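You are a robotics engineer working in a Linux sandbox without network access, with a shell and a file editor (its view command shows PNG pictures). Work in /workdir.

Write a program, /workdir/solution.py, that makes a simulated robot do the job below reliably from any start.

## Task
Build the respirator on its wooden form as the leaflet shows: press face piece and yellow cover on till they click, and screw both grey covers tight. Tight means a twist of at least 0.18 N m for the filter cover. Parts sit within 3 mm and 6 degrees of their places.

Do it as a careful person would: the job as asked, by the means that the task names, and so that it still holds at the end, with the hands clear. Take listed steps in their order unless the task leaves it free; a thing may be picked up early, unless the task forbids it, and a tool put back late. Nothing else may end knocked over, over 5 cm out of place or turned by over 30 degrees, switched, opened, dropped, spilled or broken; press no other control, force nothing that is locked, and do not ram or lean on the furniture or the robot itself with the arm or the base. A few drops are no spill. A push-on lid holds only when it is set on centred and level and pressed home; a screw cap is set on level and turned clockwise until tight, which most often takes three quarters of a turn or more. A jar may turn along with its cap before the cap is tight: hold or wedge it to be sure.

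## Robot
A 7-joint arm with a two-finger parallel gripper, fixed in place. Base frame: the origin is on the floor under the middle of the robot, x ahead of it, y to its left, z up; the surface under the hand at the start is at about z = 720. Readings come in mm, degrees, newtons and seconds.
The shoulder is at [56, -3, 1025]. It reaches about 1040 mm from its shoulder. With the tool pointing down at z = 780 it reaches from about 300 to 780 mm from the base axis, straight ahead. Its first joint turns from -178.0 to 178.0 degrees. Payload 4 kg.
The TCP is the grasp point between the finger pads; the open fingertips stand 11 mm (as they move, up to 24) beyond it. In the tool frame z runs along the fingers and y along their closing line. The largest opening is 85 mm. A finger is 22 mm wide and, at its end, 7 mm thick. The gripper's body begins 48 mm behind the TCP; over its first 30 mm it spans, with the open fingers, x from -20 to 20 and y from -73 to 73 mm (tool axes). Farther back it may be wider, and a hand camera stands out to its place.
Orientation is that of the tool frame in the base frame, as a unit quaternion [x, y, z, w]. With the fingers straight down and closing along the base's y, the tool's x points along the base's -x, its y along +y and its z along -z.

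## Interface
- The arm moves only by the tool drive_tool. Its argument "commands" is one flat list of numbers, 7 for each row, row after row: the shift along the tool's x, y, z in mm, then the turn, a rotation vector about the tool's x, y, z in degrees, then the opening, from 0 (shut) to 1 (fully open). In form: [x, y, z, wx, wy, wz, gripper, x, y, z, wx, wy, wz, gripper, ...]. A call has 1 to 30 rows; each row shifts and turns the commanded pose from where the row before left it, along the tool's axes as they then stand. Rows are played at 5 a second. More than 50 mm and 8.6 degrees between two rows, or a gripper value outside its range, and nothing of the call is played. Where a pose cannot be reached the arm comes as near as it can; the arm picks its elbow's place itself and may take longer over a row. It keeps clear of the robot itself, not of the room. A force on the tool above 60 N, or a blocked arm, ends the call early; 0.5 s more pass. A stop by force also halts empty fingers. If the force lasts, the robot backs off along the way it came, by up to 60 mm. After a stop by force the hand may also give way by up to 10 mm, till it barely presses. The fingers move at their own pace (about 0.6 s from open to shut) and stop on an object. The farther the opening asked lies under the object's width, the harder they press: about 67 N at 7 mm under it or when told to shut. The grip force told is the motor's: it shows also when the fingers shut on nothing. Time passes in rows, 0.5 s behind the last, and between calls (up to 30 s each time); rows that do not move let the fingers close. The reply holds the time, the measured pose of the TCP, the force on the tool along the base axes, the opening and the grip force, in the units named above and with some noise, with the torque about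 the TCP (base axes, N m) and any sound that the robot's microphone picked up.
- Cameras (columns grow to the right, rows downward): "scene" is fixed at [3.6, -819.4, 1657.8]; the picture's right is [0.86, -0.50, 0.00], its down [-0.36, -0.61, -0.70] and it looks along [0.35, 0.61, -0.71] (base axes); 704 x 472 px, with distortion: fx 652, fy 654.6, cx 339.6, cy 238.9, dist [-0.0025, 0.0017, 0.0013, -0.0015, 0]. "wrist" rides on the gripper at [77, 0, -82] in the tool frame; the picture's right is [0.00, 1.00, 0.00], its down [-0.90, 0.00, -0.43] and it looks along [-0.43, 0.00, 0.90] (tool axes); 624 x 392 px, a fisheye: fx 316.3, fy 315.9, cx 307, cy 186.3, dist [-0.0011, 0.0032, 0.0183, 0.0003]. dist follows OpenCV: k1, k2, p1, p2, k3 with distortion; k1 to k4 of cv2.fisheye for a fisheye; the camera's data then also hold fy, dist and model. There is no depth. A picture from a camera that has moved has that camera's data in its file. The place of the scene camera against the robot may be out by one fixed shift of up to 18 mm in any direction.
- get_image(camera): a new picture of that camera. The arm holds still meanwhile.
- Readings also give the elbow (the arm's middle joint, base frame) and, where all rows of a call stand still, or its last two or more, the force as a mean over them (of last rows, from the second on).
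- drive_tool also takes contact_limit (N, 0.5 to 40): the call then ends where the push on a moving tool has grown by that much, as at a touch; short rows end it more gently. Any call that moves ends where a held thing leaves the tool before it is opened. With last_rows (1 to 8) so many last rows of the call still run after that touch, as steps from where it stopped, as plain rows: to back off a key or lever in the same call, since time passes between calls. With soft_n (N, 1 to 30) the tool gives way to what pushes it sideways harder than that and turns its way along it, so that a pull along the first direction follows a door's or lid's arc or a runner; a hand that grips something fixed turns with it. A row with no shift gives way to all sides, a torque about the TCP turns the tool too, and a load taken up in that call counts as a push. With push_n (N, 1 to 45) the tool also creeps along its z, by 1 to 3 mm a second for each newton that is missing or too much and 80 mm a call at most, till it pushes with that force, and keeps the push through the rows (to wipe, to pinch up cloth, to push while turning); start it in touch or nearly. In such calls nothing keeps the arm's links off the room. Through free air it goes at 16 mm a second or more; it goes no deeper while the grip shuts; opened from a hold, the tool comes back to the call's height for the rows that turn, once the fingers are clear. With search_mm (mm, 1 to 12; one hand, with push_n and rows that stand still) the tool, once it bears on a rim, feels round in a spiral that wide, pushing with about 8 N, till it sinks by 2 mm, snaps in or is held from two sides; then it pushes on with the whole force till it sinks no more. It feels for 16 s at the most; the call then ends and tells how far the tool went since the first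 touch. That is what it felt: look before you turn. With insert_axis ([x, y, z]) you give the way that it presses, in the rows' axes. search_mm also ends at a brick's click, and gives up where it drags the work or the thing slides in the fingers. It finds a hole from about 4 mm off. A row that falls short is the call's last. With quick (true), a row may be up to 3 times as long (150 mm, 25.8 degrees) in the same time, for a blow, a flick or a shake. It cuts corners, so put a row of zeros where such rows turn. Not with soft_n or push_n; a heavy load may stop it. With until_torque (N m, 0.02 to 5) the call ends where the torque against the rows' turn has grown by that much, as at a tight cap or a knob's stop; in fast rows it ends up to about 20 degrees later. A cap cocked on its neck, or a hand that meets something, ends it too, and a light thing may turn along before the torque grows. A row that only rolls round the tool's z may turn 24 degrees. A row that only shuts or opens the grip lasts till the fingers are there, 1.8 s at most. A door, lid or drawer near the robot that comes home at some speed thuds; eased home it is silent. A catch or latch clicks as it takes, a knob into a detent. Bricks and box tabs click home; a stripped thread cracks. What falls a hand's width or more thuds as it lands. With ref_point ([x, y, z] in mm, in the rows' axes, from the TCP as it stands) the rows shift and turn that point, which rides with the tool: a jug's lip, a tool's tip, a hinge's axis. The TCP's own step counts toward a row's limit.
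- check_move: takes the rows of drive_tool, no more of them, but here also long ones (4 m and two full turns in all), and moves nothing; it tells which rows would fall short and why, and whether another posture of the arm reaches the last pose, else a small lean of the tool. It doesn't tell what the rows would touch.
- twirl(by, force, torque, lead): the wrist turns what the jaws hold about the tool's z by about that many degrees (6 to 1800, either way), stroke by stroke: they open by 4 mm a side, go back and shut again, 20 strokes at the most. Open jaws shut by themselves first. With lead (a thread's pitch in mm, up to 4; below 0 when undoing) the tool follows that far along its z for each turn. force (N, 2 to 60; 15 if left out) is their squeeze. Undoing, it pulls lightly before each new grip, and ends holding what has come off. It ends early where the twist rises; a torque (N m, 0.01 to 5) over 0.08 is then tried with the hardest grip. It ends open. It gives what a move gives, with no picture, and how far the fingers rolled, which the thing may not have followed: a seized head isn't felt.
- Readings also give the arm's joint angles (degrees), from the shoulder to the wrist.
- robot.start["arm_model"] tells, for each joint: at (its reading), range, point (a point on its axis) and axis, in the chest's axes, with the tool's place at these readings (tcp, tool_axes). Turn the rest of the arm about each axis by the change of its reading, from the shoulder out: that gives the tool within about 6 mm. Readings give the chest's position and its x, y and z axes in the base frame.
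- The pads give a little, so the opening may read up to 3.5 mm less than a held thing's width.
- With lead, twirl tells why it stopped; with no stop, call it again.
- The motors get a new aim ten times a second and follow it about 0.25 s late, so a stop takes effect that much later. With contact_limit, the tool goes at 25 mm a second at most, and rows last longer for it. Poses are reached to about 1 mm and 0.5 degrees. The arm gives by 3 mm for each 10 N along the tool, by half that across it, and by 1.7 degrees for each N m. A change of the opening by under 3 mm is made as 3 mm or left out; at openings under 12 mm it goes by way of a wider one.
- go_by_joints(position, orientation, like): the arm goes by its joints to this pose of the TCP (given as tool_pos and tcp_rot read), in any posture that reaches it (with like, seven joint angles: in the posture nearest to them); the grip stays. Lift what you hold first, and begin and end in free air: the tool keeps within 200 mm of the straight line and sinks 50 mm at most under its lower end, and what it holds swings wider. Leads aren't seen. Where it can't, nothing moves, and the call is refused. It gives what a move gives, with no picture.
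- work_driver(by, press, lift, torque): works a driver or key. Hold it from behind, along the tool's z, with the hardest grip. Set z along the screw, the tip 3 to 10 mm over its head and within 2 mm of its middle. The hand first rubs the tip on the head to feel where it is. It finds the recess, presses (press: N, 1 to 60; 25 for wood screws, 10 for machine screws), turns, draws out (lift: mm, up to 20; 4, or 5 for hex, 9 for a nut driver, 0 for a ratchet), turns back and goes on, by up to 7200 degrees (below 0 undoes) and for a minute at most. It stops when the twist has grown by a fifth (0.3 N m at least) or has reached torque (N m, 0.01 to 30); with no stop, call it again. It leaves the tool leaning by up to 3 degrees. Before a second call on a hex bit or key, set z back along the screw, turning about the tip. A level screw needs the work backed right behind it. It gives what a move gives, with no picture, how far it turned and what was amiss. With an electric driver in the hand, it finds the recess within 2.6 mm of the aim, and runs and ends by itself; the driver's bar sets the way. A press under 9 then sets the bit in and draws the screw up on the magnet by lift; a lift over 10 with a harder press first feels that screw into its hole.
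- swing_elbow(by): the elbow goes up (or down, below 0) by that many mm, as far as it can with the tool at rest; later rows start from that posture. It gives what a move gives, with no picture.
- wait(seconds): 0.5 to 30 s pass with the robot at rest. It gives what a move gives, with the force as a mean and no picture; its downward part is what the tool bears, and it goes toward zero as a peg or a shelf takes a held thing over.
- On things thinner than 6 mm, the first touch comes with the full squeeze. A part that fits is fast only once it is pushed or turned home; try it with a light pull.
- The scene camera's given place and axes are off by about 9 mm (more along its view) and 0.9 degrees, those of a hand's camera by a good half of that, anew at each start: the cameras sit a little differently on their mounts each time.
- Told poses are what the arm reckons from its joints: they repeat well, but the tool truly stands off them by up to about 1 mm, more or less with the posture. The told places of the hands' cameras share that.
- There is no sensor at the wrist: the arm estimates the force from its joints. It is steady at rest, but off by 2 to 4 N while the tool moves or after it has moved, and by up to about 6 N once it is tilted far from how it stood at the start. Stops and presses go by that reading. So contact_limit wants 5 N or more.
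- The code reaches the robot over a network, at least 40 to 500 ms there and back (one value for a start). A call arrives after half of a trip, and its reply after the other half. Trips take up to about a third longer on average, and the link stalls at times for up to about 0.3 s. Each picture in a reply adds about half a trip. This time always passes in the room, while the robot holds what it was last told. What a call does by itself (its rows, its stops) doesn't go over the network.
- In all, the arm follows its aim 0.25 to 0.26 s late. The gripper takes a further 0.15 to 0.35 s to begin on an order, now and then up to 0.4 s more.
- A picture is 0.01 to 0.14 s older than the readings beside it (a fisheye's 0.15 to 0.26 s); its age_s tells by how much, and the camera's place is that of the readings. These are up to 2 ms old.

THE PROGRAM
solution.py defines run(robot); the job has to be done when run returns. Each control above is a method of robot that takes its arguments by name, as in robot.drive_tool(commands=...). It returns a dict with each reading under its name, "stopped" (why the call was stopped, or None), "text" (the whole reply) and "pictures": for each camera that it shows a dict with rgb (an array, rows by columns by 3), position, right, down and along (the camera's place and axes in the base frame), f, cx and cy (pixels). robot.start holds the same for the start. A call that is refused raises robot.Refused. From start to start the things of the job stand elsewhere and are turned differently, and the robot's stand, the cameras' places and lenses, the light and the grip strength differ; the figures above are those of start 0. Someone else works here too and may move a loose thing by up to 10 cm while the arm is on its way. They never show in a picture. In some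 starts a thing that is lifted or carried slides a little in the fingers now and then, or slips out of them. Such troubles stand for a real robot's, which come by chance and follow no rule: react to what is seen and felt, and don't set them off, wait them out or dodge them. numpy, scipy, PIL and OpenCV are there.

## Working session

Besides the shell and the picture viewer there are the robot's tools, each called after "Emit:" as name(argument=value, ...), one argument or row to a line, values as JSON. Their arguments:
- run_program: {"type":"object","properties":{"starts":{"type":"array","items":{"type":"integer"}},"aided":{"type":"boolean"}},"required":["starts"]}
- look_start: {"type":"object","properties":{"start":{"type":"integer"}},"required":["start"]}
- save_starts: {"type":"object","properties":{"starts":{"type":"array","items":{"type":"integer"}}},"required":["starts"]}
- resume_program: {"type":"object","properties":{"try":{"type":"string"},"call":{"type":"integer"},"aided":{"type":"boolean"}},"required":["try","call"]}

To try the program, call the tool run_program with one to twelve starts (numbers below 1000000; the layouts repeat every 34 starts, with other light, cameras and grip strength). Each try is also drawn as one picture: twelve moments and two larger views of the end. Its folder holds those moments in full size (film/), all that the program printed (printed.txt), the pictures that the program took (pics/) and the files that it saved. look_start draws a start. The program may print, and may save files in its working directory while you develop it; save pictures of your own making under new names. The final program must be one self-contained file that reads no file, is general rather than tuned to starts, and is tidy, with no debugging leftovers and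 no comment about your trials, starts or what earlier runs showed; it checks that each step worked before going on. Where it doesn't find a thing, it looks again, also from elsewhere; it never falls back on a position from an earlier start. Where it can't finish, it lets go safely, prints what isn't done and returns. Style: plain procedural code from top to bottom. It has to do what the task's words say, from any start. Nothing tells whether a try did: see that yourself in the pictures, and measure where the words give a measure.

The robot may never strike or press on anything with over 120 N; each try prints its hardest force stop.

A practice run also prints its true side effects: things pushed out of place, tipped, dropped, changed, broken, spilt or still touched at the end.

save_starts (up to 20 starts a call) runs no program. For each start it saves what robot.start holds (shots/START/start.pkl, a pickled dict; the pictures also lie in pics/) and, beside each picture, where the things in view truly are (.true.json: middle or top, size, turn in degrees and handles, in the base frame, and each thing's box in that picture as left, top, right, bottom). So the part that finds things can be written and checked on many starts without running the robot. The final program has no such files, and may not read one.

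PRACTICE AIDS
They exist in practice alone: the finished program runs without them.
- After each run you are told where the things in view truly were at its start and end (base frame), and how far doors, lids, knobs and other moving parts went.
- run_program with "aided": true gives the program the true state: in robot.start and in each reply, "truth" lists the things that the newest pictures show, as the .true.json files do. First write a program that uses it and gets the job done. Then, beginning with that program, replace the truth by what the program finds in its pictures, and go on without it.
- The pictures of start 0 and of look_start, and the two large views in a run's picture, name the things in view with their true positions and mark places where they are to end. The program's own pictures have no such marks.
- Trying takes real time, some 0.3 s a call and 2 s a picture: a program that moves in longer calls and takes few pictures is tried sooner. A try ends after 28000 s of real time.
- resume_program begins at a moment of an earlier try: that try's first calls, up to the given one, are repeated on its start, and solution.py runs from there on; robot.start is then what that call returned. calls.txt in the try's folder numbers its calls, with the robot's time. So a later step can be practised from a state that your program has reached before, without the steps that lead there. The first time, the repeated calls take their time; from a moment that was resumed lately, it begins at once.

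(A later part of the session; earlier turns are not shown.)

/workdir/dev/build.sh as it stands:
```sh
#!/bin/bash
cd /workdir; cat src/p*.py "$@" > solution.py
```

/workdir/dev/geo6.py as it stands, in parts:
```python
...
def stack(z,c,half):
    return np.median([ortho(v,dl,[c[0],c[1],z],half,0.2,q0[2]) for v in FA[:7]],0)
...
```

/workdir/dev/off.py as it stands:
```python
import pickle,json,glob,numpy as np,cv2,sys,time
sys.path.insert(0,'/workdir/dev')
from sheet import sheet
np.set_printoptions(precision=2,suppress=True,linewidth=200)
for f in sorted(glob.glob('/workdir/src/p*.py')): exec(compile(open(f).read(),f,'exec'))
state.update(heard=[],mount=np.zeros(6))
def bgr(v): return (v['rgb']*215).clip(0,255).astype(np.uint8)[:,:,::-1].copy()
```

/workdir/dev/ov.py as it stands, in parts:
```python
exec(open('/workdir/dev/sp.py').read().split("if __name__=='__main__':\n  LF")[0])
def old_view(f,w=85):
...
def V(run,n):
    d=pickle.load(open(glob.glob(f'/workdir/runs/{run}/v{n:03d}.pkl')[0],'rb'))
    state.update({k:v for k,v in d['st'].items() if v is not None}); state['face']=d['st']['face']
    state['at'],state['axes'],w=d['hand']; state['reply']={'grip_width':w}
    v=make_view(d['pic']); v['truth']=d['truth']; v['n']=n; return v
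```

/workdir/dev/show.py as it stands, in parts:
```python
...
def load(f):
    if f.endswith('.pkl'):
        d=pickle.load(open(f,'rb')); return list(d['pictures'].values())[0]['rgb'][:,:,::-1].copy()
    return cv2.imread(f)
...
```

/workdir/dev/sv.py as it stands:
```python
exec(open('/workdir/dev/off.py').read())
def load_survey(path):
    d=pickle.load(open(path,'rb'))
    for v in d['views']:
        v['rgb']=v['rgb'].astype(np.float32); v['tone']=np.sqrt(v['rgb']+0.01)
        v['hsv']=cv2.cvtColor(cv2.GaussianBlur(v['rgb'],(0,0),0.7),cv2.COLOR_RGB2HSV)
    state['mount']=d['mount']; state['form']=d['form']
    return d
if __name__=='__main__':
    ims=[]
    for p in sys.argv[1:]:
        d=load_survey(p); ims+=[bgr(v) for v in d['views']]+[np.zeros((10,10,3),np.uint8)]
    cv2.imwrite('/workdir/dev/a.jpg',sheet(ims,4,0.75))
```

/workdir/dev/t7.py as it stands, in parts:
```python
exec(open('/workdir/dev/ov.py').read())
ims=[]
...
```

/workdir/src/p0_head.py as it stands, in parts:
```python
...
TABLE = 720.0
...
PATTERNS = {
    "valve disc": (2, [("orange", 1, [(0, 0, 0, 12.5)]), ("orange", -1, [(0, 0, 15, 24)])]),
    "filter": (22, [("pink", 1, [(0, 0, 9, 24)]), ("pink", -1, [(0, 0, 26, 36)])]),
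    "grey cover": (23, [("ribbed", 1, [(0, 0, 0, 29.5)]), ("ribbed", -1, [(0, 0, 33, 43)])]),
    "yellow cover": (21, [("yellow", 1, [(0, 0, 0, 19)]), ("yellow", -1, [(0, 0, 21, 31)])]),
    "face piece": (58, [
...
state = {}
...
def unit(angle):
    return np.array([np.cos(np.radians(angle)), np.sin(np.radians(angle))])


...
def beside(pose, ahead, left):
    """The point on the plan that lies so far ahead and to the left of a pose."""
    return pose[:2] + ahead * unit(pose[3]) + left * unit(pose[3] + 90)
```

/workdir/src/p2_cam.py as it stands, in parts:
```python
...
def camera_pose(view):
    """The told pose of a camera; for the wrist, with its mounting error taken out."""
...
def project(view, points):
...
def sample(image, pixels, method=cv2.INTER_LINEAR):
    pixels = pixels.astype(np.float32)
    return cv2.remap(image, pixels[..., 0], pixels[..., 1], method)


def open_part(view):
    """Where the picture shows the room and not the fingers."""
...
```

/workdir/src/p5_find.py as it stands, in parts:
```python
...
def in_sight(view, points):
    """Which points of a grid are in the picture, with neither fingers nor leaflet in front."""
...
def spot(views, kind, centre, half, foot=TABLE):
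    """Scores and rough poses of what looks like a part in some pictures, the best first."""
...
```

Emit:
run_program(
  starts=[9,11,12,16,17,35],
  aided=true,
)

```text
start 9: the program ran to its end; ended at 399 s after 253 calls; force stops 0; side effects: none; picture: runs/018_start9/film.png
truly, at the start (base frame, mm): valve disc middle [573.0, 66.0, 729.0], turned 47.0 degrees; valve disc middle [652.0, 179.0, 729.0], turned 46.0 degrees; valve disc middle [613.0, -320.0, 729.0], turned -106.0 degrees; pleated filter middle [309.0, -75.0, 731.0], turned 111.0 degrees; pleated filter middle [325.0, -446.0, 731.0], turned -9.0 degrees; respirator face piece middle [376.0, 93.0, 751.0], turned 39.0 degrees; filter cover middle [417.0, -376.0, 732.0], turned -39.0 degrees; filter cover middle [351.0, -227.0, 732.0], turned -106.0 degrees; outlet cover middle [601.0, -441.0, 731.0], turned -135.0 degrees; respirator leaflet middle [797.0, -222.0, 853.0], turned -88.0 degrees
truly, at the end (base frame, mm): valve disc middle [512.0, -194.0, 789.0], turned 30.0 degrees; valve disc middle [362.0, -112.0, 729.0], turned 15.0 degrees; valve disc middle [584.0, -253.0, 728.0], turned 132.0 degrees; pleated filter middle [398.0, -103.0, 731.0], turned 118.0 degrees; pleated filter middle [456.0, -265.0, 731.0], turned 51.0 degrees; respirator face piece middle [509.0, -150.0, 764.0], turned -90.0 degrees; filter cover middle [451.0, -238.0, 749.0], turned 11.0 degrees; filter cover middle [491.0, -123.0, 804.0], turned -67.0 degrees; outlet cover middle [353.0, -89.0, 732.0], turned -129.0 degrees; respirator leaflet middle [797.0, -222.0, 853.0], turned -88.0 degrees; glove pack middle [460.0, -530.0, 739.0], turned -1.0 degrees
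truly, parts that move: brown carton left bottom flap turns from 90 (shut) to 0 (open) degrees: 0 at the start, 0 to 0 on the way, 0 at the end; brown carton left wall turns from 90 (shut) to 0 (open) degrees: 2 at the start, 2 to 2 on the way, 2 at the end; brown carton left top flap turns from 90 (shut) to 0 (open) degrees: 0 at the start, 0 to 0 on the way, 0 at the end; brown carton front top flap turns from 90 (shut) to 0 (open) degrees: 0 at the start, 0 to 0 on the way, 0 at the end
mount [ 0.7  1.4  8.4 -0.5 -0.2  0.2] form [ 510.1 -149.2    0.1] face [ 512.2 -149.5   -0.1]

start 11: the program ran to its end; ended at 374 s after 255 calls; force stops 0; side effects: none; picture: runs/018_start11/film.png
truly, at the start (base frame, mm): valve disc middle [593.0, 228.0, 729.0], turned -54.0 degrees; valve disc middle [647.0, -130.0, 729.0], turned -171.0 degrees; valve disc middle [655.0, 55.0, 729.0], turned 162.0 degrees; pleated filter middle [643.0, -350.0, 731.0], turned -139.0 degrees; pleated filter middle [324.0, -243.0, 731.0], turned -25.0 degrees; respirator face piece middle [407.0, 105.0, 751.0], turned -91.0 degrees; filter cover middle [483.0, -273.0, 732.0], turned 48.0 degrees; filter cover middle [342.0, -347.0, 732.0], turned 173.0 degrees; outlet cover middle [322.0, -29.0, 731.0], turned -26.0 degrees
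truly, at the end (base frame, mm): 
truly, parts that move: brown carton left top flap turns from 90 (shut) to 0 (open) degrees: 0 at the start, 0 to 0 on the way, 0 at the end; brown carton left wall turns from 90 (shut) to 0 (open) degrees: 2 at the start, 2 to 2 on the way, 2 at the end; brown carton left bottom flap turns from 90 (shut) to 0 (open) degrees: 0 at the start, 0 to 0 on the way, 0 at the end; brown carton front bottom flap turns from 90 (shut) to 0 (open) degrees: 0 at the start, 0 to 0 on the way, 0 at the end
mount [-0.5  5.8  2.7 -0.5 -0.5 -0.2] form [ 509.8 -100.5    0.1] face [ 511.5 -101.1    0. ]

start 12: the program ran to its end; ended at 391 s after 255 calls; force stops 0; side effects: none; picture: runs/018_start12/film.png
truly, at the start (base frame, mm): valve disc middle [377.0, 488.0, 729.0], turned 146.0 degrees; valve disc middle [517.0, 461.0, 729.0], turned -44.0 degrees; valve disc middle [276.0, 282.0, 729.0], turned 93.0 degrees; pleated filter middle [418.0, 97.0, 731.0], turned -134.0 degrees; pleated filter middle [579.0, 291.0, 731.0], turned -46.0 degrees; respirator face piece middle [248.0, 460.0, 751.0], turned -42.0 degrees; filter cover middle [663.0, 192.0, 732.0], turned -8.0 degrees; filter cover middle [351.0, 210.0, 732.0], turned 69.0 degrees; outlet cover middle [474.0, 176.0, 731.0], turned -179.0 degrees
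truly, at the end (base frame, mm): valve disc middle [475.0, 449.0, 734.0], turned 118.0 degrees; valve disc middle [392.0, 388.0, 789.0], turned -77.0 degrees; valve disc middle [336.0, 309.0, 728.0], turned -136.0 degrees; pleated filter middle [464.0, 331.0, 794.0], turned -95.0 degrees; pleated filter middle [641.0, 106.0, 744.0], turned -46.0 degrees; respirator face piece middle [430.0, 360.0, 764.0], turned -45.0 degrees; filter cover middle [589.0, 65.0, 749.0], turned 111.0 degrees; filter cover middle [392.0, 376.0, 800.0], turned 78.0 degrees; outlet cover middle [308.0, 153.0, 731.0], turned 39.0 degrees; respirator leaflet middle [679.0, 520.0, 853.0], turned -38.0 degrees; glove pack middle [665.0, 57.0, 739.0], turned 44.0 degrees
truly, parts that move: brown carton left top flap turns from 90 (shut) to 0 (open) degrees: 0 at the start, 0 to 0 on the way, 0 at the end; brown carton left wall turns from 90 (shut) to 0 (open) degrees: 2 at the start, 2 to 2 on the way, 2 at the end; brown carton front top flap turns from 90 (shut) to 0 (open) degrees: 0 at the start, 0 to 0 on the way, 0 at the end; brown carton left bottom flap turns from 90 (shut) to 0 (open) degrees: 0 at the start, 0 to 0 on the way, 0 at the end
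mount [ 2.  -0.3 13.9  0.1  0.2 -0. ] form [432.  360.8  45.2] face [433.4 361.9  45.4]

start 16: the program ran to its end; ended at 396 s after 274 calls; force stops 0; side effects: rp valve0 on the floor; picture: runs/018_start16/film.png
truly, at the start (base frame, mm): valve disc middle [427.0, -36.0, 729.0], turned 166.0 degrees; valve disc middle [644.0, -188.0, 729.0], turned -37.0 degrees; valve disc middle [519.0, -301.0, 729.0], turned -39.0 degrees; pleated filter middle [361.0, -192.0, 731.0], turned 141.0 degrees; pleated filter middle [406.0, -424.0, 731.0], turned -116.0 degrees; respirator face piece middle [470.0, 116.0, 751.0], turned 60.0 degrees; filter cover middle [610.0, -290.0, 732.0], turned 115.0 degrees; filter cover middle [335.0, -293.0, 732.0], turned -119.0 degrees; outlet cover middle [435.0, -339.0, 731.0], turned 53.0 degrees; glove pack middle [460.0, -530.0, 739.0], turned -1.0 degrees
truly, at the end (base frame, mm): 
truly, parts that move: brown carton left wall turns from 90 (shut) to 0 (open) degrees: 2 at the start, 2 to 2 on the way, 2 at the end; brown carton left bottom flap turns from 90 (shut) to 0 (open) degrees: 0 at the start, 0 to 0 on the way, 0 at the end; brown carton front bottom flap turns from 90 (shut) to 0 (open) degrees: 0 at the start, 0 to 0 on the way, 0 at the end
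Trying again: the filter slipped out of the fingers.
mount [-1.6 -3.2 -4.2 -1.  -0.5 -0.2] form [ 510.1 -150.     0. ] face [ 512.3 -150.4    0.3]

start 17: the program ran to its end; ended at 532 s after 306 calls; force stops 0; side effects: none; picture: runs/018_start17/film.png
truly, at the start (base frame, mm): valve disc middle [427.0, 228.0, 729.0], turned 76.0 degrees; valve disc middle [401.0, 577.0, 729.0], turned -7.0 degrees; valve disc middle [416.0, 309.0, 729.0], turned 174.0 degrees; pleated filter middle [622.0, 177.0, 731.0], turned -133.0 degrees; pleated filter middle [579.0, 112.0, 731.0], turned 74.0 degrees; respirator face piece middle [286.0, 495.0, 751.0], turned 16.0 degrees; filter cover middle [527.0, 544.0, 732.0], turned 165.0 degrees; filter cover middle [729.0, 216.0, 732.0], turned -107.0 degrees; outlet cover middle [493.0, 128.0, 731.0], turned 152.0 degrees; glove pack middle [806.0, 57.0, 739.0], turned 44.0 degrees; thermometer box middle [877.0, -14.0, 740.0], turned 46.0 degrees
truly, at the end (base frame, mm): valve disc middle [508.0, 188.0, 728.0], turned -159.0 degrees; valve disc middle [437.0, 504.0, 728.0], turned 135.0 degrees; valve disc middle [431.0, 445.0, 728.0], turned -124.0 degrees; pleated filter middle [674.0, 234.0, 731.0], turned -126.0 degrees; pleated filter middle [591.0, 263.0, 741.0], turned 102.0 degrees; respirator face piece middle [572.0, 360.0, 764.0], turned -45.0 degrees; filter cover middle [456.0, 483.0, 742.0], turned 173.0 degrees; filter cover middle [576.0, 344.0, 800.0], turned -73.0 degrees; outlet cover middle [493.0, 128.0, 731.0], turned 152.0 degrees; respirator leaflet middle [797.0, 542.0, 853.0], turned -50.0 degrees
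truly, parts that move: brown carton left top flap turns from 90 (shut) to 0 (open) degrees: 0 at the start, 0 to 0 on the way, 0 at the end; brown carton left wall turns from 90 (shut) to 0 (open) degrees: 2 at the start, 2 to 2 on the way, 2 at the end; brown carton left bottom flap turns from 90 (shut) to 0 (open) degrees: 0 at the start, 0 to 0 on the way, 0 at the end; brown carton front bottom flap turns from 90 (shut) to 0 (open) degrees: 0 at the start, 0 to 0 on the way, 0 at the end
Trying again: the grey cover is not where it was seen.
Trying again: the grey cover is not where it was seen.
Traceback (most recent call last):
  File "solution.py", line 1074, in run
    try: _run(robot)
         ~~~~^^^^^^^
  File "solution.py", line 1011, in run
    build(kind, socket)
    ~~~~~^^^^^^^^^^^^^^
  File "solution.py", line 1031, in g
    try: r=f(*a,**k)
           ~^^^^^^^^
  File "solution.py", line 989, in build
    return put_on(kind, socket)
  File "solution.py", line 1082, in put_on
    take(kind)
    ~~~~^^^^^^
  File "solution.py", line 949, in take
    pose = next_part(kind)
  File "solution.py", line 1031, in g
    try: r=f(*a,**k)
           ~^^^^^^^^
  File "solution.py", line 932, in next_part
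    raise Unfinished(f"no {kind} was found")
<run_path>.Unfinished: no grey cover was found
mount [ 6.8 -3.  -4.4 -0.5 -0.  -0. ] form [572.1 360.9  44.9] face [573.8 362.1  45. ]

start 35: the program ran to its end; ended at 392 s after 265 calls; force stops 0; side effects: none; picture: runs/018_start35/film.png
truly, at the start (base frame, mm): valve disc middle [445.0, 585.0, 729.0], turned -40.0 degrees; valve disc middle [520.0, 489.0, 729.0], turned 114.0 degrees; valve disc middle [425.0, 226.0, 729.0], turned -135.0 degrees; pleated filter middle [563.0, 109.0, 731.0], turned -21.0 degrees; pleated filter middle [676.0, 133.0, 731.0], turned -78.0 degrees; respirator face piece middle [356.0, 439.0, 751.0], turned 121.0 degrees; filter cover middle [629.0, 17.0, 732.0], turned 0.0 degrees; filter cover middle [597.0, 196.0, 732.0], turned -64.0 degrees; outlet cover middle [728.0, 256.0, 731.0], turned -52.0 degrees
truly, at the end (base frame, mm): valve disc middle [538.0, 441.0, 737.0], turned -25.0 degrees; valve disc middle [523.0, 443.0, 728.0], turned 122.0 degrees; valve disc middle [497.0, 295.0, 728.0], turned -132.0 degrees; pleated filter middle [612.0, 241.0, 731.0], turned 30.0 degrees; pleated filter middle [661.0, 243.0, 731.0], turned 100.0 degrees; respirator face piece middle [572.0, 360.0, 764.0], turned -45.0 degrees; filter cover middle [631.0, 284.0, 749.0], turned -12.0 degrees; filter cover middle [550.0, 374.0, 801.0], turned -72.0 degrees; outlet cover middle [523.0, 273.0, 737.0], turned -54.0 degrees; respirator leaflet middle [710.0, 612.0, 853.0], turned -46.0 degrees; glove pack middle [806.0, 57.0, 739.0], turned 44.0 degrees
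truly, parts that move: brown carton left wall turns from 90 (shut) to 0 (open) degrees: 2 at the start, 2 to 2 on the way, 2 at the end; brown carton left bottom flap turns from 90 (shut) to 0 (open) degrees: 0 at the start, 0 to 0 on the way, 0 at the end; brown carton front bottom flap turns from 90 (shut) to 0 (open) degrees: 0 at the start, 0 to 0 on the way, 0 at the end
mount [ 1.5 -2.7 -0.8  0.1  0.2  0.3] form [572.5 361.   45.1] face [574.3 362.3  45.3]
```

```bash
cd /workdir; for r in runs/018_*; do sed "s|^DROP|${r#runs/018_}|" $r/drops.txt; done | sed -E 's/ +/ /g' | sort -k2,3; grep -h "left the" runs/018_*/log.txt | cut -c1-120; awk '$1>330' runs/018_start17/log.txt | grep -vE "   fit" | cut -c1-200 | head -40
```

```text
start11 filter v 38 f 0.0 rel [-104. -61.] tilt 15 [718.0, 754.0]
start11 filter v 43 f 0.2 rel [ 55. -122.] tilt 0 [720.0, 742.0]
start12 filter v 38 f 0.4 rel [ -33. -328.] tilt 90 [715.0, 772.0]
start12 filter v 43 f 0.9 rel [ 1. -44.] tilt 0 [783.0, 805.0]
start16 filter v 40 f 0.8 rel [-34. 23.] tilt 13 [785.0, 821.0]
start16 filter v 48 f 0.1 rel [ -42. -108.] tilt 13 [718.0, 753.0]
start17 filter v 35 f 0.2 rel [ -17. -162.] tilt 180 [720.0, 742.0]
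start17 filter v 40 f 0.4 rel [-56. -83.] tilt 0 [730.0, 752.0]
start35 filter v 38 f 0.4 rel [ -21. -146.] tilt 180 [720.0, 742.0]
start35 filter v 43 f 0.6 rel [ -49. -105.] tilt 14 [719.0, 754.0]
start9 filter v 35 f 0.2 rel [-113. 47.] tilt 0 [720.0, 742.0]
start9 filter v 40 f 0.2 rel [ -55. -116.] tilt 0 [720.0, 742.0]
start11 grey cover v 48 f 0.5 rel [-126. -218.] tilt 180 [720.0, 744.0]
start11 grey cover v 48 f 0.5 rel [-179. -249.] tilt 0 [720.0, 743.0]
start11 grey cover v 54 f 0.7 rel [ 108. -532.] tilt 90 [709.0, 791.0]
start12 grey cover v 48 f 0.9 rel [-17. 39.] tilt 30 [772.0, 828.0]
start12 grey cover v 53 f 0.8 rel [ -99. -320.] tilt 90 [707.0, 791.0]
start16 grey cover v 53 f 0.1 rel [ 103. -174.] tilt 180 [720.0, 744.0]
start16 grey cover v 58 f 0.1 rel [-145. -184.] tilt 180 [720.0, 744.0]
start17 grey cover v 57 f 0.6 rel [ -9. -15.] tilt 21 [774.0, 826.0]
start17 grey cover v 57 f 0.6 rel [ 4. 168.] tilt 23 [715.0, 770.0]
start35 grey cover v 48 f 0.9 rel [-7. 25.] tilt 24 [778.0, 825.0]
start35 grey cover v 53 f 0.8 rel [-13. -96.] tilt 165 [728.0, 769.0]
start9 grey cover v 45 f 0.8 rel [-19. 26.] tilt 10 [786.0, 822.0]
start9 grey cover v 53 f 0.3 rel [-59. -89.] tilt 15 [730.0, 768.0]
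start11 valve disc v 20 f 0.8 rel [11. 39.] tilt 0 [783.0, 801.0]
start11 valve disc v 25 f 0.7 rel [ 7. -9.] tilt 130 [768.0, 800.0]
start11 valve disc v 33 f 0.7 rel [-23. 40.] tilt 0 [795.0, 813.0]
start12 valve disc v 20 f 0.9 rel [-9. 48.] tilt 105 [770.0, 808.0]
start12 valve disc v 25 f 0.5 rel [93. 32.] tilt 41 [717.0, 752.0]
start12 valve disc v 33 f 0.6 rel [-104. 32.] tilt 118 [711.0, 745.0]
start16 valve disc v 20 f 0.7 rel [127. 150.] tilt 0 [720.0, 738.0]
start16 valve disc v 25 f 0.3 rel [-453. -390.] tilt 118 [-12.0, 27.0]
start16 valve disc v 30 f 0.5 rel [ -74. -108.] tilt 0 [720.0, 738.0]
start17 valve disc v 20 f 0.7 rel [-40. 159.] tilt 118 [711.0, 745.0]
start17 valve disc v 25 f 0.6 rel [-167. -77.] tilt 118 [711.0, 745.0]
start17 valve disc v 30 f 0.2 rel [ 7. 192.] tilt 118 [708.0, 747.0]
start35 valve disc v 20 f 0.5 rel [22. 96.] tilt 118 [711.0, 745.0]
start35 valve disc v 25 f 0.1 rel [-114. -17.] tilt 118 [708.0, 747.0]
start35 valve disc v 30 f 0.2 rel [32. 81.] tilt 115 [718.0, 757.0]
start9 valve disc v 20 f 0.3 rel [ 74. -104.] tilt 118 [711.0, 745.0]
start9 valve disc v 25 f 0.9 rel [ 2. -45.] tilt 7 [778.0, 800.0]
start9 valve disc v 30 f 0.7 rel [-143. 38.] tilt 0 [720.0, 738.0]
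start11 yellow cover v 59 not seen
start12 yellow cover v 58 f 0.8 rel [-235. -59.] tilt 180 [720.0, 741.0]
start16 yellow cover v 63 not seen
start35 yellow cover v 60 f 0.5 rel [-97. -27.] tilt 158 [719.0, 755.0]
start9 yellow cover v 58 f 0.8 rel [-157. 60.] tilt 175 [719.0, 745.0]
 213.7    reply [ 361.3 -191.6  800.3] F [-1.6, -1.5, 0.1] Tz 0.19 w 44.1 | in row 3: the held thing left the tool | Non
 335.6    reply [460.9 474.1 765.4] F [2.7, 0.8, 1.7] Tz 0.11 w 58.7 | in row 9: the force on the tool changed by as much as was asked | None []
 338.9 set_down [] -> [462.2 476.  720.    0.    0.    0. ]
 338.9 plan_grip [grey cover,[462.2 476.  720.    0.    0.    0. ],arr] -> [229.79,0]
 340.2    found grey cover [45] truth [[456.0, 483.0]]
 340.2 approach [grey cover,[462.2 476.  720.    0.    0.    0. ]] RAISES Setback('the grey cover is not where it was seen')
 350.8    found grey cover [46, 47, 48] [456.6 478.1   0. ] truth [[456.0, 483.0]]
 350.8 look_for [grey cover,[461.6 476.  815. ]] -> [[456.6 478.1 720.    0.    0.    0. ]]
 354.1 next_part [grey cover] -> [456.6 478.1 720.    0.    0.    0. ]
 354.1 plan_grip [grey cover,[456.6 478.1 720.    0.    0.    0. ],arr] -> [230.31,0]
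 357.6    found grey cover [49] truth [[456.0, 483.0]]
 357.6 approach [grey cover,[456.6 478.1 720.    0.    0.    0. ]] RAISES Setback('the grey cover is not where it was seen')
 367.8    found grey cover [50, 51, 52] truth [[456.0, 483.0]]
 367.8 look_for [grey cover,[456.7 478.2 814.4]] -> []
 371.2 next_part [grey cover] -> [728.9 216.6 720.    0.    0.    0. ]
 371.2 plan_grip [grey cover,[728.9 216.6 720.    0.    0.    0. ],arr] -> [197.92,0]
 374.9    found grey cover [53] [728.5 216.2   0. ] truth [[729.0, 216.0]]
 374.9 plan_grip [grey cover,[728.5 216.2 720.    0.    0.    0. ],arr] -> [177.90,0]
 378.5    found grey cover [54] [721.9 130.4   0. ] truth [[723.0, 131.0]]
 380.4 plan_grip [grey cover,[721.9 130.4 720.    0.    0.    0. ],arr] -> [191.12,0]
 384.4    found grey cover [55] [722.6 130.7   0. ] truth [[723.0, 131.0]]
 384.4 plan_grip [grey cover,[722.6 130.7 720.    0.    0.    0. ],arr] -> [191.13,0]
 387.7    found grey cover [56] [722.3 130.5   0. ] truth [[723.0, 131.0]]
 387.7 approach [grey cover,[728.9 216.6 720.    0.    0.    0. ]] -> [722.3 130.5 720.    0.    0.    0. ]
 393.8 grip [grey cover,[722.3 130.5 720.    0.    0.    0. ]] -> None
 415.9 build [grey cover,0] -> None
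 444.3 survey [0] -> None
 444.3 parts {'valve disc': 0, 'filter': 2, 'grey cover': 0, 'yellow cover': 1, 'face piece': 1}
 473.5 survey [1] -> None
 473.5 parts {'valve disc': 0, 'filter': 2, 'grey cover': 0, 'yellow cover': 1, 'face piece': 0}
 502.9 survey [2] -> None
 502.9 parts {'valve disc': 1, 'filter': 2, 'grey cover': 0, 'yellow cover': 1, 'face piece': 0}
 531.1 survey [3] -> None
 531.1 parts {'valve disc': 0, 'filter': 2, 'grey cover': 0, 'yellow cover': 1, 'face piece': 0}
 531.1 next_part [grey cover] RAISES Unfinished('no grey cover was found')
 531.1 build [grey cover,1] RAISES Unfinished('no grey cover was found')
```

```bash
cd /workdir; cat > dev/ds.py <<'E'
exec(open('/workdir/dev/ov.py').read())
import re
NAMES={"valve disc":"valve disc","filter":"pleated filter","grey cover":"filter cover","yellow cover":"outlet cover"}
def cases():
    out=[]
    for f in sorted(glob.glob('/workdir/runs/*/drops.txt')):
        run=f.split('/')[-2]
        for l in open(f):
            m=re.match(r'DROP (.*) v (\d+) f \S+ rel \[(.*)\] tilt (\d+) \[(.*), (.*)\]',l)
            if not m: continue
            kind,n=m[1],int(m[2]); rel=np.array(m[3].split(),float)
            vs=[V(run,n+i) for i in range(3)]
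            xy=beside(state['form'],*rel)
            T=[t for v in vs for t in v['truth'] if t['name']==NAMES[kind]]
            t=min(T,key=lambda t:np.linalg.norm(np.array(t['centre'][:2])-xy))
            out.append(dict(run=run,n=n,kind=kind,t=t,rel=rel))
    return out
if __name__=='__main__':
    C=cases(); pickle.dump(C,open('/workdir/dev/cases.pkl','wb'))
    for kind in NAMES:
        tiles=[]
        for c in C:
            if c['kind']!=kind or c['t']['centre'][2]<700: continue
            vs=[V(c['run'],c['n']+i) for i in range(3)]; p=np.array(c['t']['centre'])
            vs=[v for v in vs if in_sight(v,p[None,None]).all()]
            for v in vs[:2]:
                px=project(v,p); d=np.linalg.norm(camera_pose(v)[0]-p); h=int(v['f']*(28 if kind=='valve disc' else 48)/d)+2
                im=cv2.getRectSubPix((np.clip(v['rgb'],0,1)**0.7*255).astype(np.uint8)[:,:,::-1].copy(),(2*h,2*h),tuple(px.tolist()))
                im=cv2.resize(im,(160,160),interpolation=cv2.INTER_CUBIC); cv2.putText(im,'%s/%d t%d'%(c['run'][9:],c['n'],c['t']['tilt']),(2,12),0,0.42,(0,0,255),1); tiles.append(im)
        while len(tiles)%8: tiles.append(0*tiles[0])
        cv2.imwrite('/workdir/dev/c_%s.png'%kind.split()[0],np.vstack([np.hstack(tiles[i:i+8]) for i in range(0,len(tiles),8)]))
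E
dev/build.sh; head -20 dev/sp.py; python3 dev/ds.py && python3 -c "
import cv2,numpy as np
cv2.imwrite('/workdir/dev/c_all.png',np.vstack([cv2.imread('/workdir/dev/c_%s.png'%k) for k in ('filter','grey','yellow')]))"
```

```text
exec(open('/workdir/dev/sv.py').read().split("if __name__")[0])
NAMES={"valve disc":"valve disc","filter":"pleated filter","grey cover":"filter cover","yellow cover":"outlet cover","face piece":"respirator face piece"}
if __name__=='__main__':
  LF=pickle.load(open('/workdir/dev/leaflets.pkl','rb'))
  for p in sorted(glob.glob('/workdir/runs/01[23]_*/survey.pkl')):
    d=load_survey(p); V=d['views']; form=d['form']; state['leaflet']=LF[p]; t=time.time()
    s=p[18:26]
    for kind in sys.argv[1:] or RINGS:
        TT=[t for t in d['truth'] if t['name']==NAMES[kind]]
        T=np.array([t['centre'][:2] for t in TT],float); state['log']=[]
        if kind=='face piece': T[0]+=3.6*unit(TT[0]['yaw']+90)
        r=find_parts(V,kind,form,560)
        s+=' | %s %d:'%(kind[:3],len(r))
        for _,sc,q,pose in state['log']:
            e=np.linalg.norm(T-pose[:2],axis=1).min()
            s+=' %.0f/%.0f/%s'%(100*sc,100*q,'%.1f'%e if e<10 else 'X')
            if kind=='face piece' and e<10: s+='(%.1f)'%wrap(pose[3]-TT[0]['yaw']-90)
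    print(s,'t%.1f'%(time.time()-t))
```

View /workdir/dev/c_all.png

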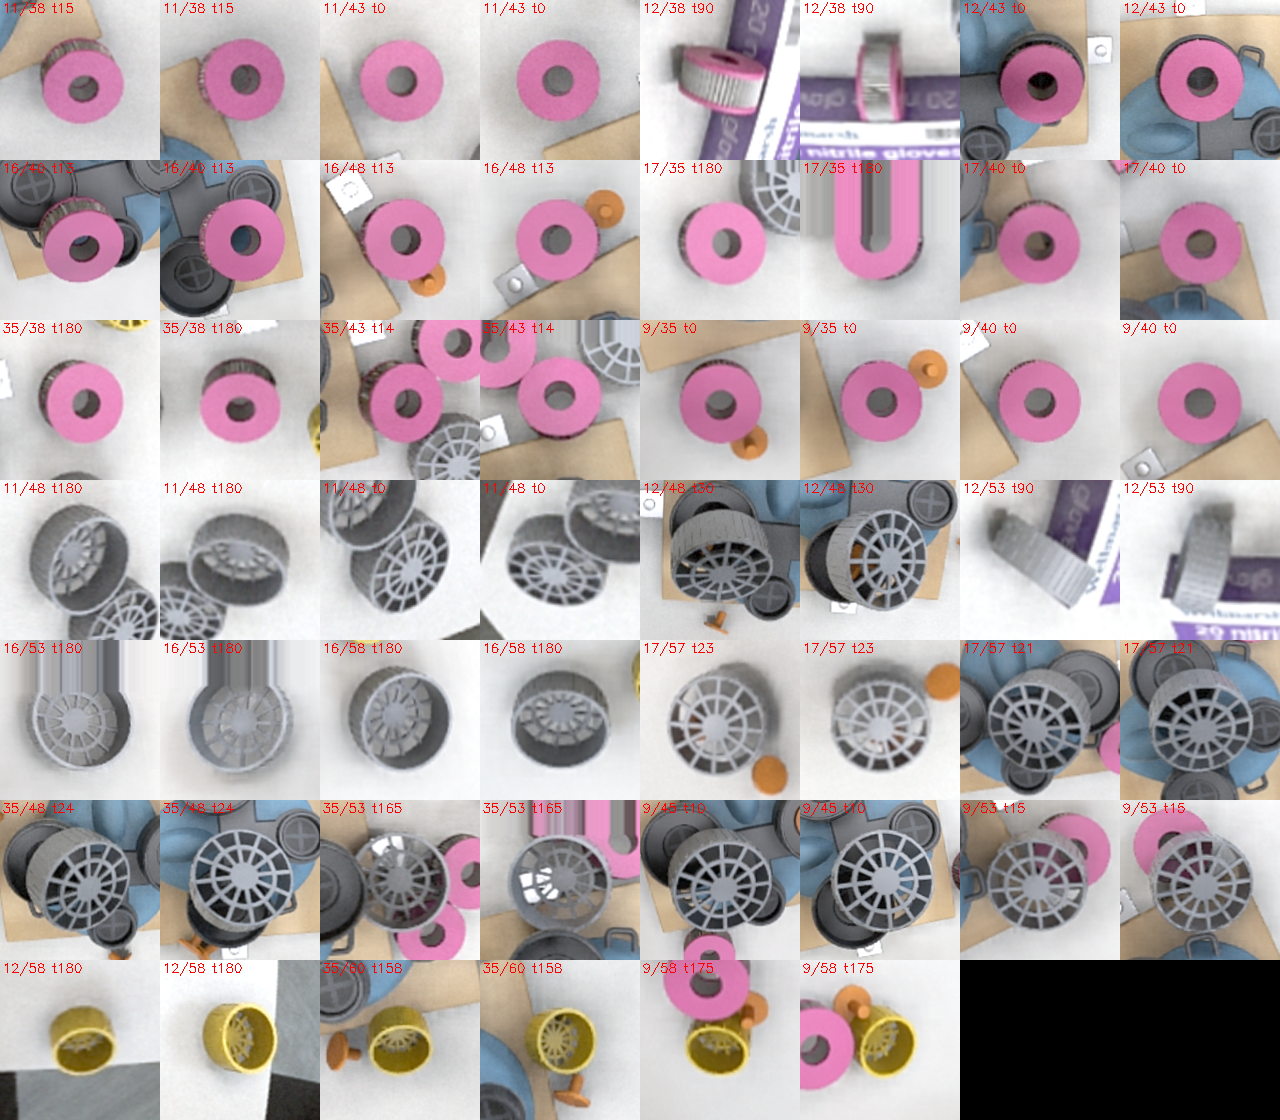

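View /workdir/dev/c_valve.png

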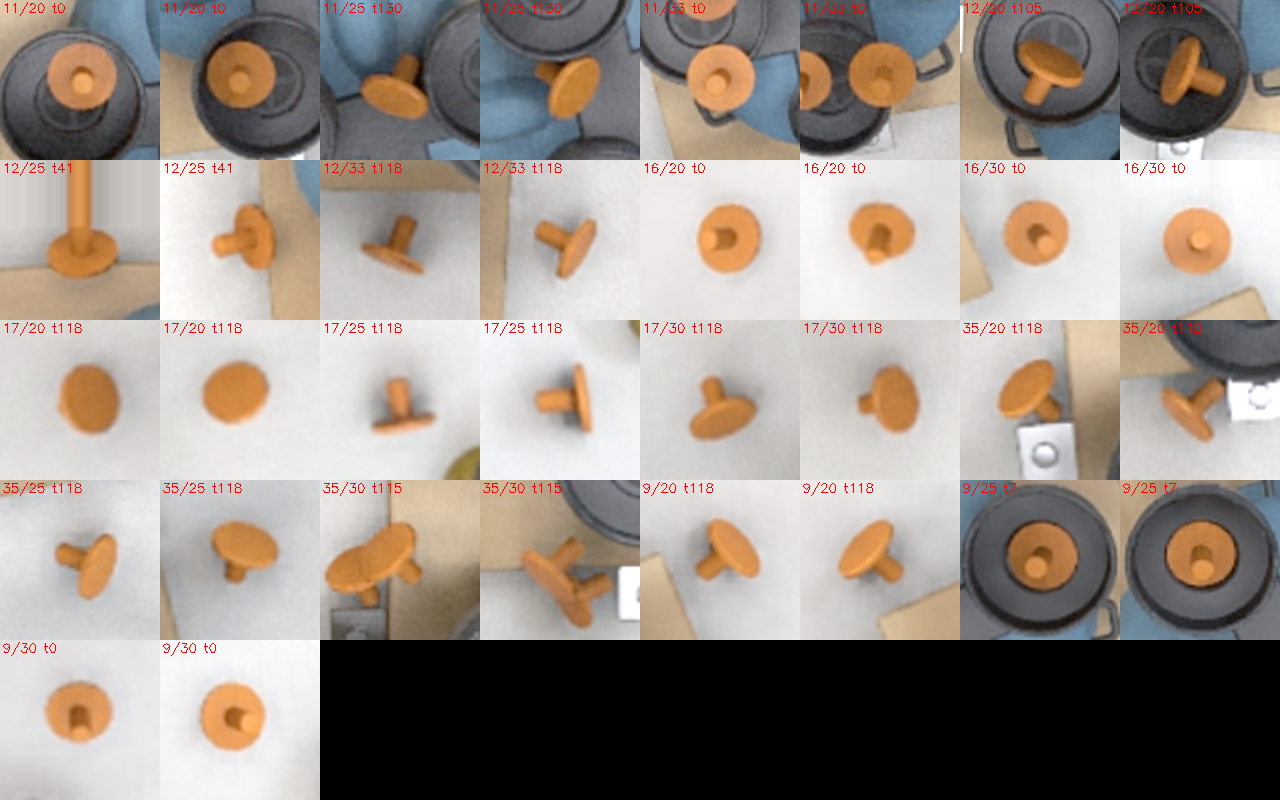

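```bash
cd /workdir; cat dev/sv.py | head -12; cat > dev/t1.py <<'E'
exec(open('/workdir/dev/ds.py').read().split("if __name__")[0])
C=pickle.load(open('/workdir/dev/cases.pkl','rb'))
HALF={"valve disc":2,"filter":11,"grey cover":12,"yellow cover":11}
for c in sorted(C,key=lambda c:c['kind']):
    p=np.array(c['t']['centre']); kind=c['kind']
    if p[2]<700: continue
    vs=[V(c['run'],c['n']+i) for i in range(3)]
    ns=sum(in_sight(v,p[None,None]).all() for v in vs)
    cand=[]
    for foot in (-8,4,16,28,40,52,64,76):
        cand+=[(s,q[:3]+[0,0,PATTERNS[kind][0]]) for s,q in spot(vs,kind,p,200,TABLE+foot)]
    cand.sort(key=lambda e:-e[0]); keep=[]
    for s,q in cand:
        if all(np.linalg.norm(q[:2]-k[1][:2])>25 for k in keep): keep.append((s,q))
    hit=[(i,round(float(s),2),np.round(q-p)) for i,(s,q) in enumerate(keep) if np.linalg.norm(q[:2]-p[:2])<25]
    print(c['run'][9:],c['n'],kind,'t',c['t']['tilt'],'z',p[2],'views',ns,'n',len(keep),hit[:1])
E
python3 dev/t1.py
```

```text
exec(open('/workdir/dev/off.py').read())
def load_survey(path):
    d=pickle.load(open(path,'rb'))
    for v in d['views']:
        v['rgb']=v['rgb'].astype(np.float32); v['tone']=np.sqrt(v['rgb']+0.01)
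        v['hsv']=cv2.cvtColor(cv2.GaussianBlur(v['rgb'],(0,0),0.7),cv2.COLOR_RGB2HSV)
    state['mount']=d['mount']; state['form']=d['form']
    return d
if __name__=='__main__':
    ims=[]
    for p in sys.argv[1:]:
        d=load_survey(p); ims+=[bgr(v) for v in d['views']]+[np.zeros((10,10,3),np.uint8)]
11 38 filter t 15 z 736.0 views 3 n 3 [(0, 0.93, array([-2.,  0., 10.]))]
11 43 filter t 0 z 731.0 views 3 n 3 [(0, 0.98, array([0., 0., 3.]))]
12 38 filter t 90 z 744.0 views 2 n 1 [(0, 0.31, array([ 0.,  0., 14.]))]
12 43 filter t 0 z 794.0 views 3 n 2 [(0, 0.98, array([ 0.,  0., 12.]))]
16 40 filter t 13 z 803.0 views 3 n 1 [(0, 0.9, array([-2., -2.,  3.]))]
16 48 filter t 13 z 736.0 views 3 n 4 [(0, 0.95, array([ 0., -2., 10.]))]
17 35 filter t 180 z 731.0 views 3 n 4 [(0, 0.97, array([-2.,  0., 15.]))]
17 40 filter t 0 z 741.0 views 3 n 2 [(0, 0.96, array([-2.,  0.,  5.]))]
35 38 filter t 180 z 731.0 views 2 n 5 [(1, 0.96, array([ 0., -2.,  3.]))]
35 43 filter t 14 z 736.0 views 3 n 2 [(1, 0.78, array([ 2., -2., 10.]))]
9 35 filter t 0 z 731.0 views 3 n 1 [(0, 0.97, array([0., 0., 3.]))]
9 40 filter t 0 z 731.0 views 3 n 3 [(0, 0.97, array([0., 0., 3.]))]
11 48 grey cover t 180 z 732.0 views 2 n 13 [(2, 0.63, array([ 8., 10.,  3.]))]
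11 48 grey cover t 0 z 732.0 views 2 n 13 [(0, 0.7, array([ 5.,  5., 15.]))]
11 54 grey cover t 90 z 750.0 views 0 n 1 []
12 48 grey cover t 30 z 800.0 views 3 n 8 [(0, 0.51, array([ -5., -12.,   7.]))]
12 53 grey cover t 90 z 749.0 views 2 n 12 []
16 53 grey cover t 180 z 732.0 views 3 n 4 [(0, 0.63, array([ 0.,  5., 15.]))]
16 58 grey cover t 180 z 732.0 views 2 n 6 [(0, 0.79, array([12., 10., 27.]))]
17 57 grey cover t 23 z 742.0 views 2 n 7 [(0, 0.65, array([ 10., -10.,  -7.]))]
17 57 grey cover t 21 z 800.0 views 3 n 9 [(3, 0.46, array([-5.,  5., 19.]))]
35 48 grey cover t 24 z 801.0 views 3 n 7 [(1, 0.5, array([ 0.,  8., 18.]))]
35 53 grey cover t 165 z 749.0 views 3 n 7 [(1, 0.53, array([ 0.,  2., 10.]))]
9 45 grey cover t 10 z 804.0 views 3 n 8 [(2, 0.51, array([ 0.,  0., 15.]))]
9 53 grey cover t 15 z 749.0 views 3 n 6 [(0, 0.79, array([ 0.,  2., 10.]))]
11 20 valve disc t 0 z 792.0 views 3 n 4 [(0, 0.99, array([ 0.,  0., -6.]))]
11 25 valve disc t 130 z 784.0 views 3 n 3 [(1, 0.81, array([-2.,  2.,  2.]))]
11 33 valve disc t 0 z 804.0 views 3 n 3 [(0, 0.96, array([ 0.,  0., -6.]))]
12 20 valve disc t 105 z 789.0 views 3 n 4 [(2, 0.66, array([ 2.,  0., -3.]))]
12 25 valve disc t 41 z 734.0 views 3 n 4 [(1, 0.8, array([-2., -2., -8.]))]
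12 33 valve disc t 118 z 728.0 views 3 n 4 [(2, 0.52, array([ -5.,  -2., -14.]))]
16 20 valve disc t 0 z 729.0 views 2 n 3 [(0, 0.96, array([ 0., -2., -3.]))]
16 30 valve disc t 0 z 729.0 views 3 n 2 [(0, 0.91, array([ 2.,  0., -3.]))]
17 20 valve disc t 118 z 728.0 views 2 n 5 [(1, 0.91, array([ 8., -5., 10.]))]
17 25 valve disc t 118 z 728.0 views 3 n 1 [(0, 0.41, array([-2., -2., -2.]))]
17 30 valve disc t 118 z 728.0 views 2 n 2 [(1, 0.76, array([ -8.,   0., -14.]))]
35 20 valve disc t 118 z 728.0 views 3 n 5 [(2, 0.66, array([ 0.,  2., -2.]))]
35 25 valve disc t 118 z 728.0 views 3 n 1 [(0, 0.64, array([  0.,  -5., -14.]))]
35 30 valve disc t 115 z 737.0 views 3 n 3 [(0, 0.71, array([-8.,  2.,  1.]))]
9 20 valve disc t 118 z 728.0 views 3 n 1 [(0, 0.59, array([  2.,  -5., -14.]))]
9 25 valve disc t 7 z 789.0 views 3 n 2 [(0, 0.99, array([ 0.,  0., -3.]))]
9 30 valve disc t 0 z 729.0 views 3 n 2 [(1, 0.94, array([ 2.,  0., -3.]))]
12 58 yellow cover t 180 z 731.0 views 3 n 2 [(0, 0.76, array([ 5.,  5., 14.]))]
35 60 yellow cover t 158 z 737.0 views 3 n 1 [(0, 0.9, array([0., 0., 8.]))]
9 58 yellow cover t 175 z 732.0 views 3 n 2 [(0, 0.88, array([ 2.,  0., 13.]))]
```

```bash
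cd /workdir; cat > dev/t2.py <<'E'
exec(open('/workdir/dev/ds.py').read().split("if __name__")[0])
C=pickle.load(open('/workdir/dev/cases.pkl','rb'))
TUBES = {
    "valve disc": [(0, 12.5, -4, -2), (0, 3.9, -2, 14)],
    "filter": [(9, 24, -11, -8.4), (9, 24, -8.4, 8.4), (9, 24, 8.4, 11)],
    "grey cover": [(27.6, 29.5, -12, 11.7), (16.6, 19.3, 10.7, 11.7), (0, 8.2, 10.7, 11.7)],
    "yellow cover": [(17, 19.1, -11, 10.7), (0, 5, 9.7, 10.7)],
}
GATE={"valve disc":"orange","filter":"pink","grey cover":"grey","yellow cover":"yellow"}
_col=coloured
def coloured(view,colour):
    if colour=="grey":
        hue, saturation, value = cv2.split(view["hsv"])
        return ((saturation*value<0.1)&(value>0.25)&(value<0.74)).astype(np.float32)
    return _col(view,colour)
from functools import lru_cache
@lru_cache(None)
def tube_outline(kind, slant):
    """Edges of a part as seen from so many degrees off its axis, toward its x: points and tangents."""
    eye = np.array([np.sin(np.radians(slant)), 0, np.cos(np.radians(slant))])
    rings = {(radius, height) for tube in TUBES[kind] for radius in tube[:2] if radius for height in tube[2:]}
    edges = [[*(radius * unit(angle)), height, *unit(angle + 90), 0]
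             for radius, height in rings for angle in np.linspace(0, 360, int(12 + 1.2 * radius), endpoint=False)]
    if 10 < slant < 170:
        edges += [[0, side * outer, height, 0, 0, 1] for _, outer, low, high in TUBES[kind] for side in (-1, 1)
                  for height in np.arange(low + 1, high, 3 / eye[0])]
    points, tangents = np.hsplit(np.array(edges), 2)
    rays = points[:, None] + np.arange(0.5, 70, 0.5)[:, None] * eye
    radius, height = np.linalg.norm(rays[..., :2], axis=-1), rays[..., 2]
    solids = TUBES[kind] + ("cover" in kind) * [(0, *TUBES[kind][0][:1], *TUBES[kind][-1][2:])]
    hidden = np.any([(radius > inner + 0.1 * np.sign(inner)) & (radius < outer - 0.1) & (height > low + 0.1) & (height < high - 0.1)
                     for inner, outer, low, high in solids], axis=(0, 2))
    return points[~hidden], tangents[~hidden]

def edge_field(view, kind, blur):
    """Direction (as a doubled angle) and certainty of the edges near a part's colour."""
    smooth = cv2.GaussianBlur(view["tone"], (0, 0), 0.7)
    slope = cv2.Sobel(smooth, -1, 1, 0) / 8 + 1j * cv2.Sobel(smooth, -1, 0, 1) / 8
    field = (slope ** 2).sum(axis=2) / ((np.abs(slope) ** 2).sum(axis=2) + EPS ** 2)
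    mask = coloured(view, GATE[kind])
    field *= open_part(view) * cv2.dilate(mask, np.ones((5, 5)))
    if kind in ("valve disc","yellow cover","filter"):
        m=cv2.GaussianBlur(mask,(0,0),0.8); s=cv2.Sobel(m,-1,1,0)/8+1j*cv2.Sobel(m,-1,0,1)/8
        field=0.5*field+0.5*s**2/(np.abs(s)**2+0.15**2)*open_part(view)
    return cv2.GaussianBlur(np.dstack([field.real, field.imag]).astype(np.float32), (0, 0), blur)
EPS=0.02
def match(views, fields, kind, middles, axis):
    total = 0
    centre=middles.mean(axis=0)
    for view, field in zip(views, fields):
        eye = view["eye"] - centre
        aside = np.cross(axis, eye) + 1e-6
        frame = np.array([np.cross(aside, axis), aside, axis]); frame /= np.linalg.norm(frame, axis=1, keepdims=True)
        points, tangents = tube_outline(kind, 2*round(np.degrees(np.arccos(np.clip(axis @ eye / np.linalg.norm(eye),-1,1)))/2))
        allp = project(view, centre + np.concatenate([points @ frame, (points + tangents) @ frame, middles-centre,[[0,0,0]]]))
        n=len(points); pixels=allp[:n]; along=(allp[n:2*n]-pixels)@[1,1j]; shifts=allp[2*n:-1]-allp[-1]
        want=-along**2/np.maximum(np.abs(along),1e-6)/np.abs(along).max()
        found=sample(field,pixels[None]+shifts[:,None])
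        total=total+(found[...,0]@want.real+found[...,1]@want.imag)/np.abs(want).sum()**PW/100**(1-PW)
    return total/len(views)
PW=0.5
def lattice(half,step):
    return np.stack(np.meshgrid(*[np.arange(-h,h+.01,step) for h in half]),axis=-1).reshape(-1,3)
def sphere(n):
    z=np.linspace(1,-1,n); return np.column_stack([(np.sqrt(1-z*z)*unit(137.508*np.arange(n))).T,z])
def lie(views,kind,middle):
    for v in views: v["eye"]=camera_pose(v)[0]
    fields=[edge_field(v,kind,1.6) for v in views]
    def best(fields,middles,axes):
        r=[]
        for axis in axes:
            s=match(views,fields,kind,middles,axis); r.append((s.max(),middles[s.argmax()],axis))
        return sorted(r,key=lambda e:-e[0])
    r=best(fields,middle+lattice((12,12,21),3),sphere(150))
    fields=[edge_field(v,kind,0.8) for v in views]; fine=sphere(1500)
    out=[best(fields,m+lattice((3,3,3),1),fine[fine@a>np.cos(np.radians(12))])[0] for s,m,a in r[:8]]
    return sorted(out,key=lambda e:-e[0])
MID={"valve disc":5,"filter":0,"grey cover":0,"yellow cover":0}
if __name__=='__main__':
  rng=np.random.default_rng(0)
  for c in sorted(C,key=lambda c:c['kind']):
    p=np.array(c['t']['centre']); kind=c['kind']
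    if p[2]<700 or (sys.argv[1:] and kind.split()[0] not in sys.argv[1:]): continue
    vs=[V(c['run'],c['n']+i) for i in range(3)]
    vs=[v for v in vs if in_sight(v,p[None,None]).all()]
    if not vs: continue
    t=time.time(); r=lie(vs,kind,p+rng.uniform(-1,1,3)*[6,6,10]); s,m,a=r[0]
    alt=[e for e in r if abs(e[2]@a)<0.8 or (kind!='filter' and e[2]@a<0)]
    print(c['run'][9:],c['n'],kind,'views',len(vs),'t',c['t']['tilt'],'got %.0f'%np.degrees(np.arccos(a[2])),'err',np.round(m+MID[kind]*a-p),'s %.2f'%s,'alt','%.2f t%.0f'%(alt[0][0],np.degrees(np.arccos(alt[0][2][2]))) if alt else '-','%.1fs'%(time.time()-t))
E
python3 dev/t2.py
```

```text
11 38 filter views 3 t 15 got 7 err [-3.  0.  3.] s 0.65 alt - 2.3s
11 43 filter views 3 t 0 got 177 err [ 0. -0.  1.] s 0.78 alt - 1.9s
12 38 filter views 2 t 90 got 94 err [-2. -1.  2.] s 0.53 alt - 1.2s
12 43 filter views 3 t 0 got 5 err [ 0. -1. -1.] s 0.66 alt - 2.0s
16 40 filter views 3 t 13 got 168 err [-1. -1. -1.] s 0.62 alt - 1.9s
16 48 filter views 3 t 13 got 4 err [ 0. -2.  3.] s 0.69 alt - 1.7s
17 35 filter views 3 t 180 got 21 err [-0. -2.  9.] s 0.55 alt - 2.0s
17 40 filter views 3 t 0 got 5 err [-2.  0.  1.] s 0.70 alt - 1.8s
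35 38 filter views 2 t 180 got 149 err [ 2. -3.  1.] s 0.68 alt - 1.2s
35 43 filter views 3 t 14 got 165 err [-0.  0.  2.] s 0.59 alt - 1.7s
9 35 filter views 3 t 0 got 172 err [-2. -0. -0.] s 0.75 alt - 1.7s
9 40 filter views 3 t 0 got 180 err [1. 1. 2.] s 0.78 alt - 1.8s
11 48 grey cover views 2 t 180 got 180 err [2. 3. 3.] s 0.67 alt 0.66 t45 2.0s
11 48 grey cover views 2 t 0 got 0 err [ 0. -0.  1.] s 0.56 alt 0.52 t37 1.5s
12 48 grey cover views 3 t 30 got 29 err [0. 0. 1.] s 0.59 alt 0.47 t152 2.2s
12 53 grey cover views 2 t 90 got 31 err [20. 12. 13.] s 0.69 alt 0.65 t85 1.2s
16 53 grey cover views 3 t 180 got 176 err [0. 1. 2.] s 0.63 alt 0.55 t0 1.9s
16 58 grey cover views 2 t 180 got 176 err [-0. -0. -2.] s 0.73 alt 0.67 t0 1.2s
17 57 grey cover views 2 t 23 got 24 err [ 2. -1.  5.] s 0.70 alt 0.62 t138 1.2s
17 57 grey cover views 3 t 21 got 20 err [-0. -0.  1.] s 0.66 alt 0.32 t64 1.9s
35 48 grey cover views 3 t 24 got 26 err [-0.  0.  1.] s 0.65 alt 0.44 t158 2.4s
35 53 grey cover views 3 t 165 got 160 err [-1.  2.  3.] s 0.57 alt 0.45 t28 2.4s
9 45 grey cover views 3 t 10 got 10 err [-1.  0. -1.] s 0.73 alt 0.52 t171 2.3s
9 53 grey cover views 3 t 15 got 19 err [0. 1. 2.] s 0.64 alt 0.43 t169 2.5s
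11 20 valve disc views 3 t 0 got 172 err [ -1.  -1. -15.] s 0.46 alt 0.41 t0 1.1s
11 25 valve disc views 3 t 130 got 136 err [-0. -1. -1.] s 0.39 alt 0.25 t146 1.0s
11 33 valve disc views 3 t 0 got 167 err [ -1.   3. -16.] s 0.48 alt 0.40 t3 1.0s
12 20 valve disc views 3 t 105 got 108 err [ 1. -0.  2.] s 0.33 alt 0.17 t56 0.9s
12 25 valve disc views 3 t 41 got 38 err [ 0.  1. -1.] s 0.33 alt 0.31 t145 1.0s
12 33 valve disc views 3 t 118 got 118 err [ 0.  0. -1.] s 0.29 alt 0.16 t70 1.0s
16 20 valve disc views 2 t 0 got 123 err [  3.   5. -10.] s 0.44 alt 0.42 t177 0.6s
16 30 valve disc views 3 t 0 got 170 err [  2.  -0. -13.] s 0.46 alt 0.44 t147 0.9s
17 20 valve disc views 2 t 118 got 120 err [-0. -0.  1.] s 0.43 alt 0.42 t177 0.6s
17 25 valve disc views 3 t 118 got 114 err [-1. -1. -0.] s 0.32 alt 0.19 t63 1.0s
17 30 valve disc views 2 t 118 got 117 err [0. 0. 2.] s 0.35 alt 0.31 t149 0.6s
35 20 valve disc views 3 t 118 got 120 err [-1.  0. -1.] s 0.32 alt 0.22 t151 0.9s
35 25 valve disc views 3 t 118 got 121 err [ 0. -0. -1.] s 0.33 alt 0.24 t34 0.9s
35 30 valve disc views 3 t 115 got 119 err [-1. -1. -0.] s 0.28 alt 0.20 t94 0.9s
9 20 valve disc views 3 t 118 got 118 err [ 0.  0. -2.] s 0.32 alt 0.22 t70 1.0s
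9 25 valve disc views 3 t 7 got 169 err [ -0.   1. -14.] s 0.48 alt - 0.9s
9 30 valve disc views 3 t 0 got 174 err [  2.   0. -13.] s 0.44 alt 0.44 t126 0.9s
12 58 yellow cover views 3 t 180 got 177 err [2. 0. 2.] s 0.52 alt 0.50 t0 1.7s
35 60 yellow cover views 3 t 158 got 160 err [-0.  1.  1.] s 0.51 alt 0.48 t22 1.4s
9 58 yellow cover views 3 t 175 got 172 err [-1.  1.  1.] s 0.45 alt 0.43 t5 1.4s
```

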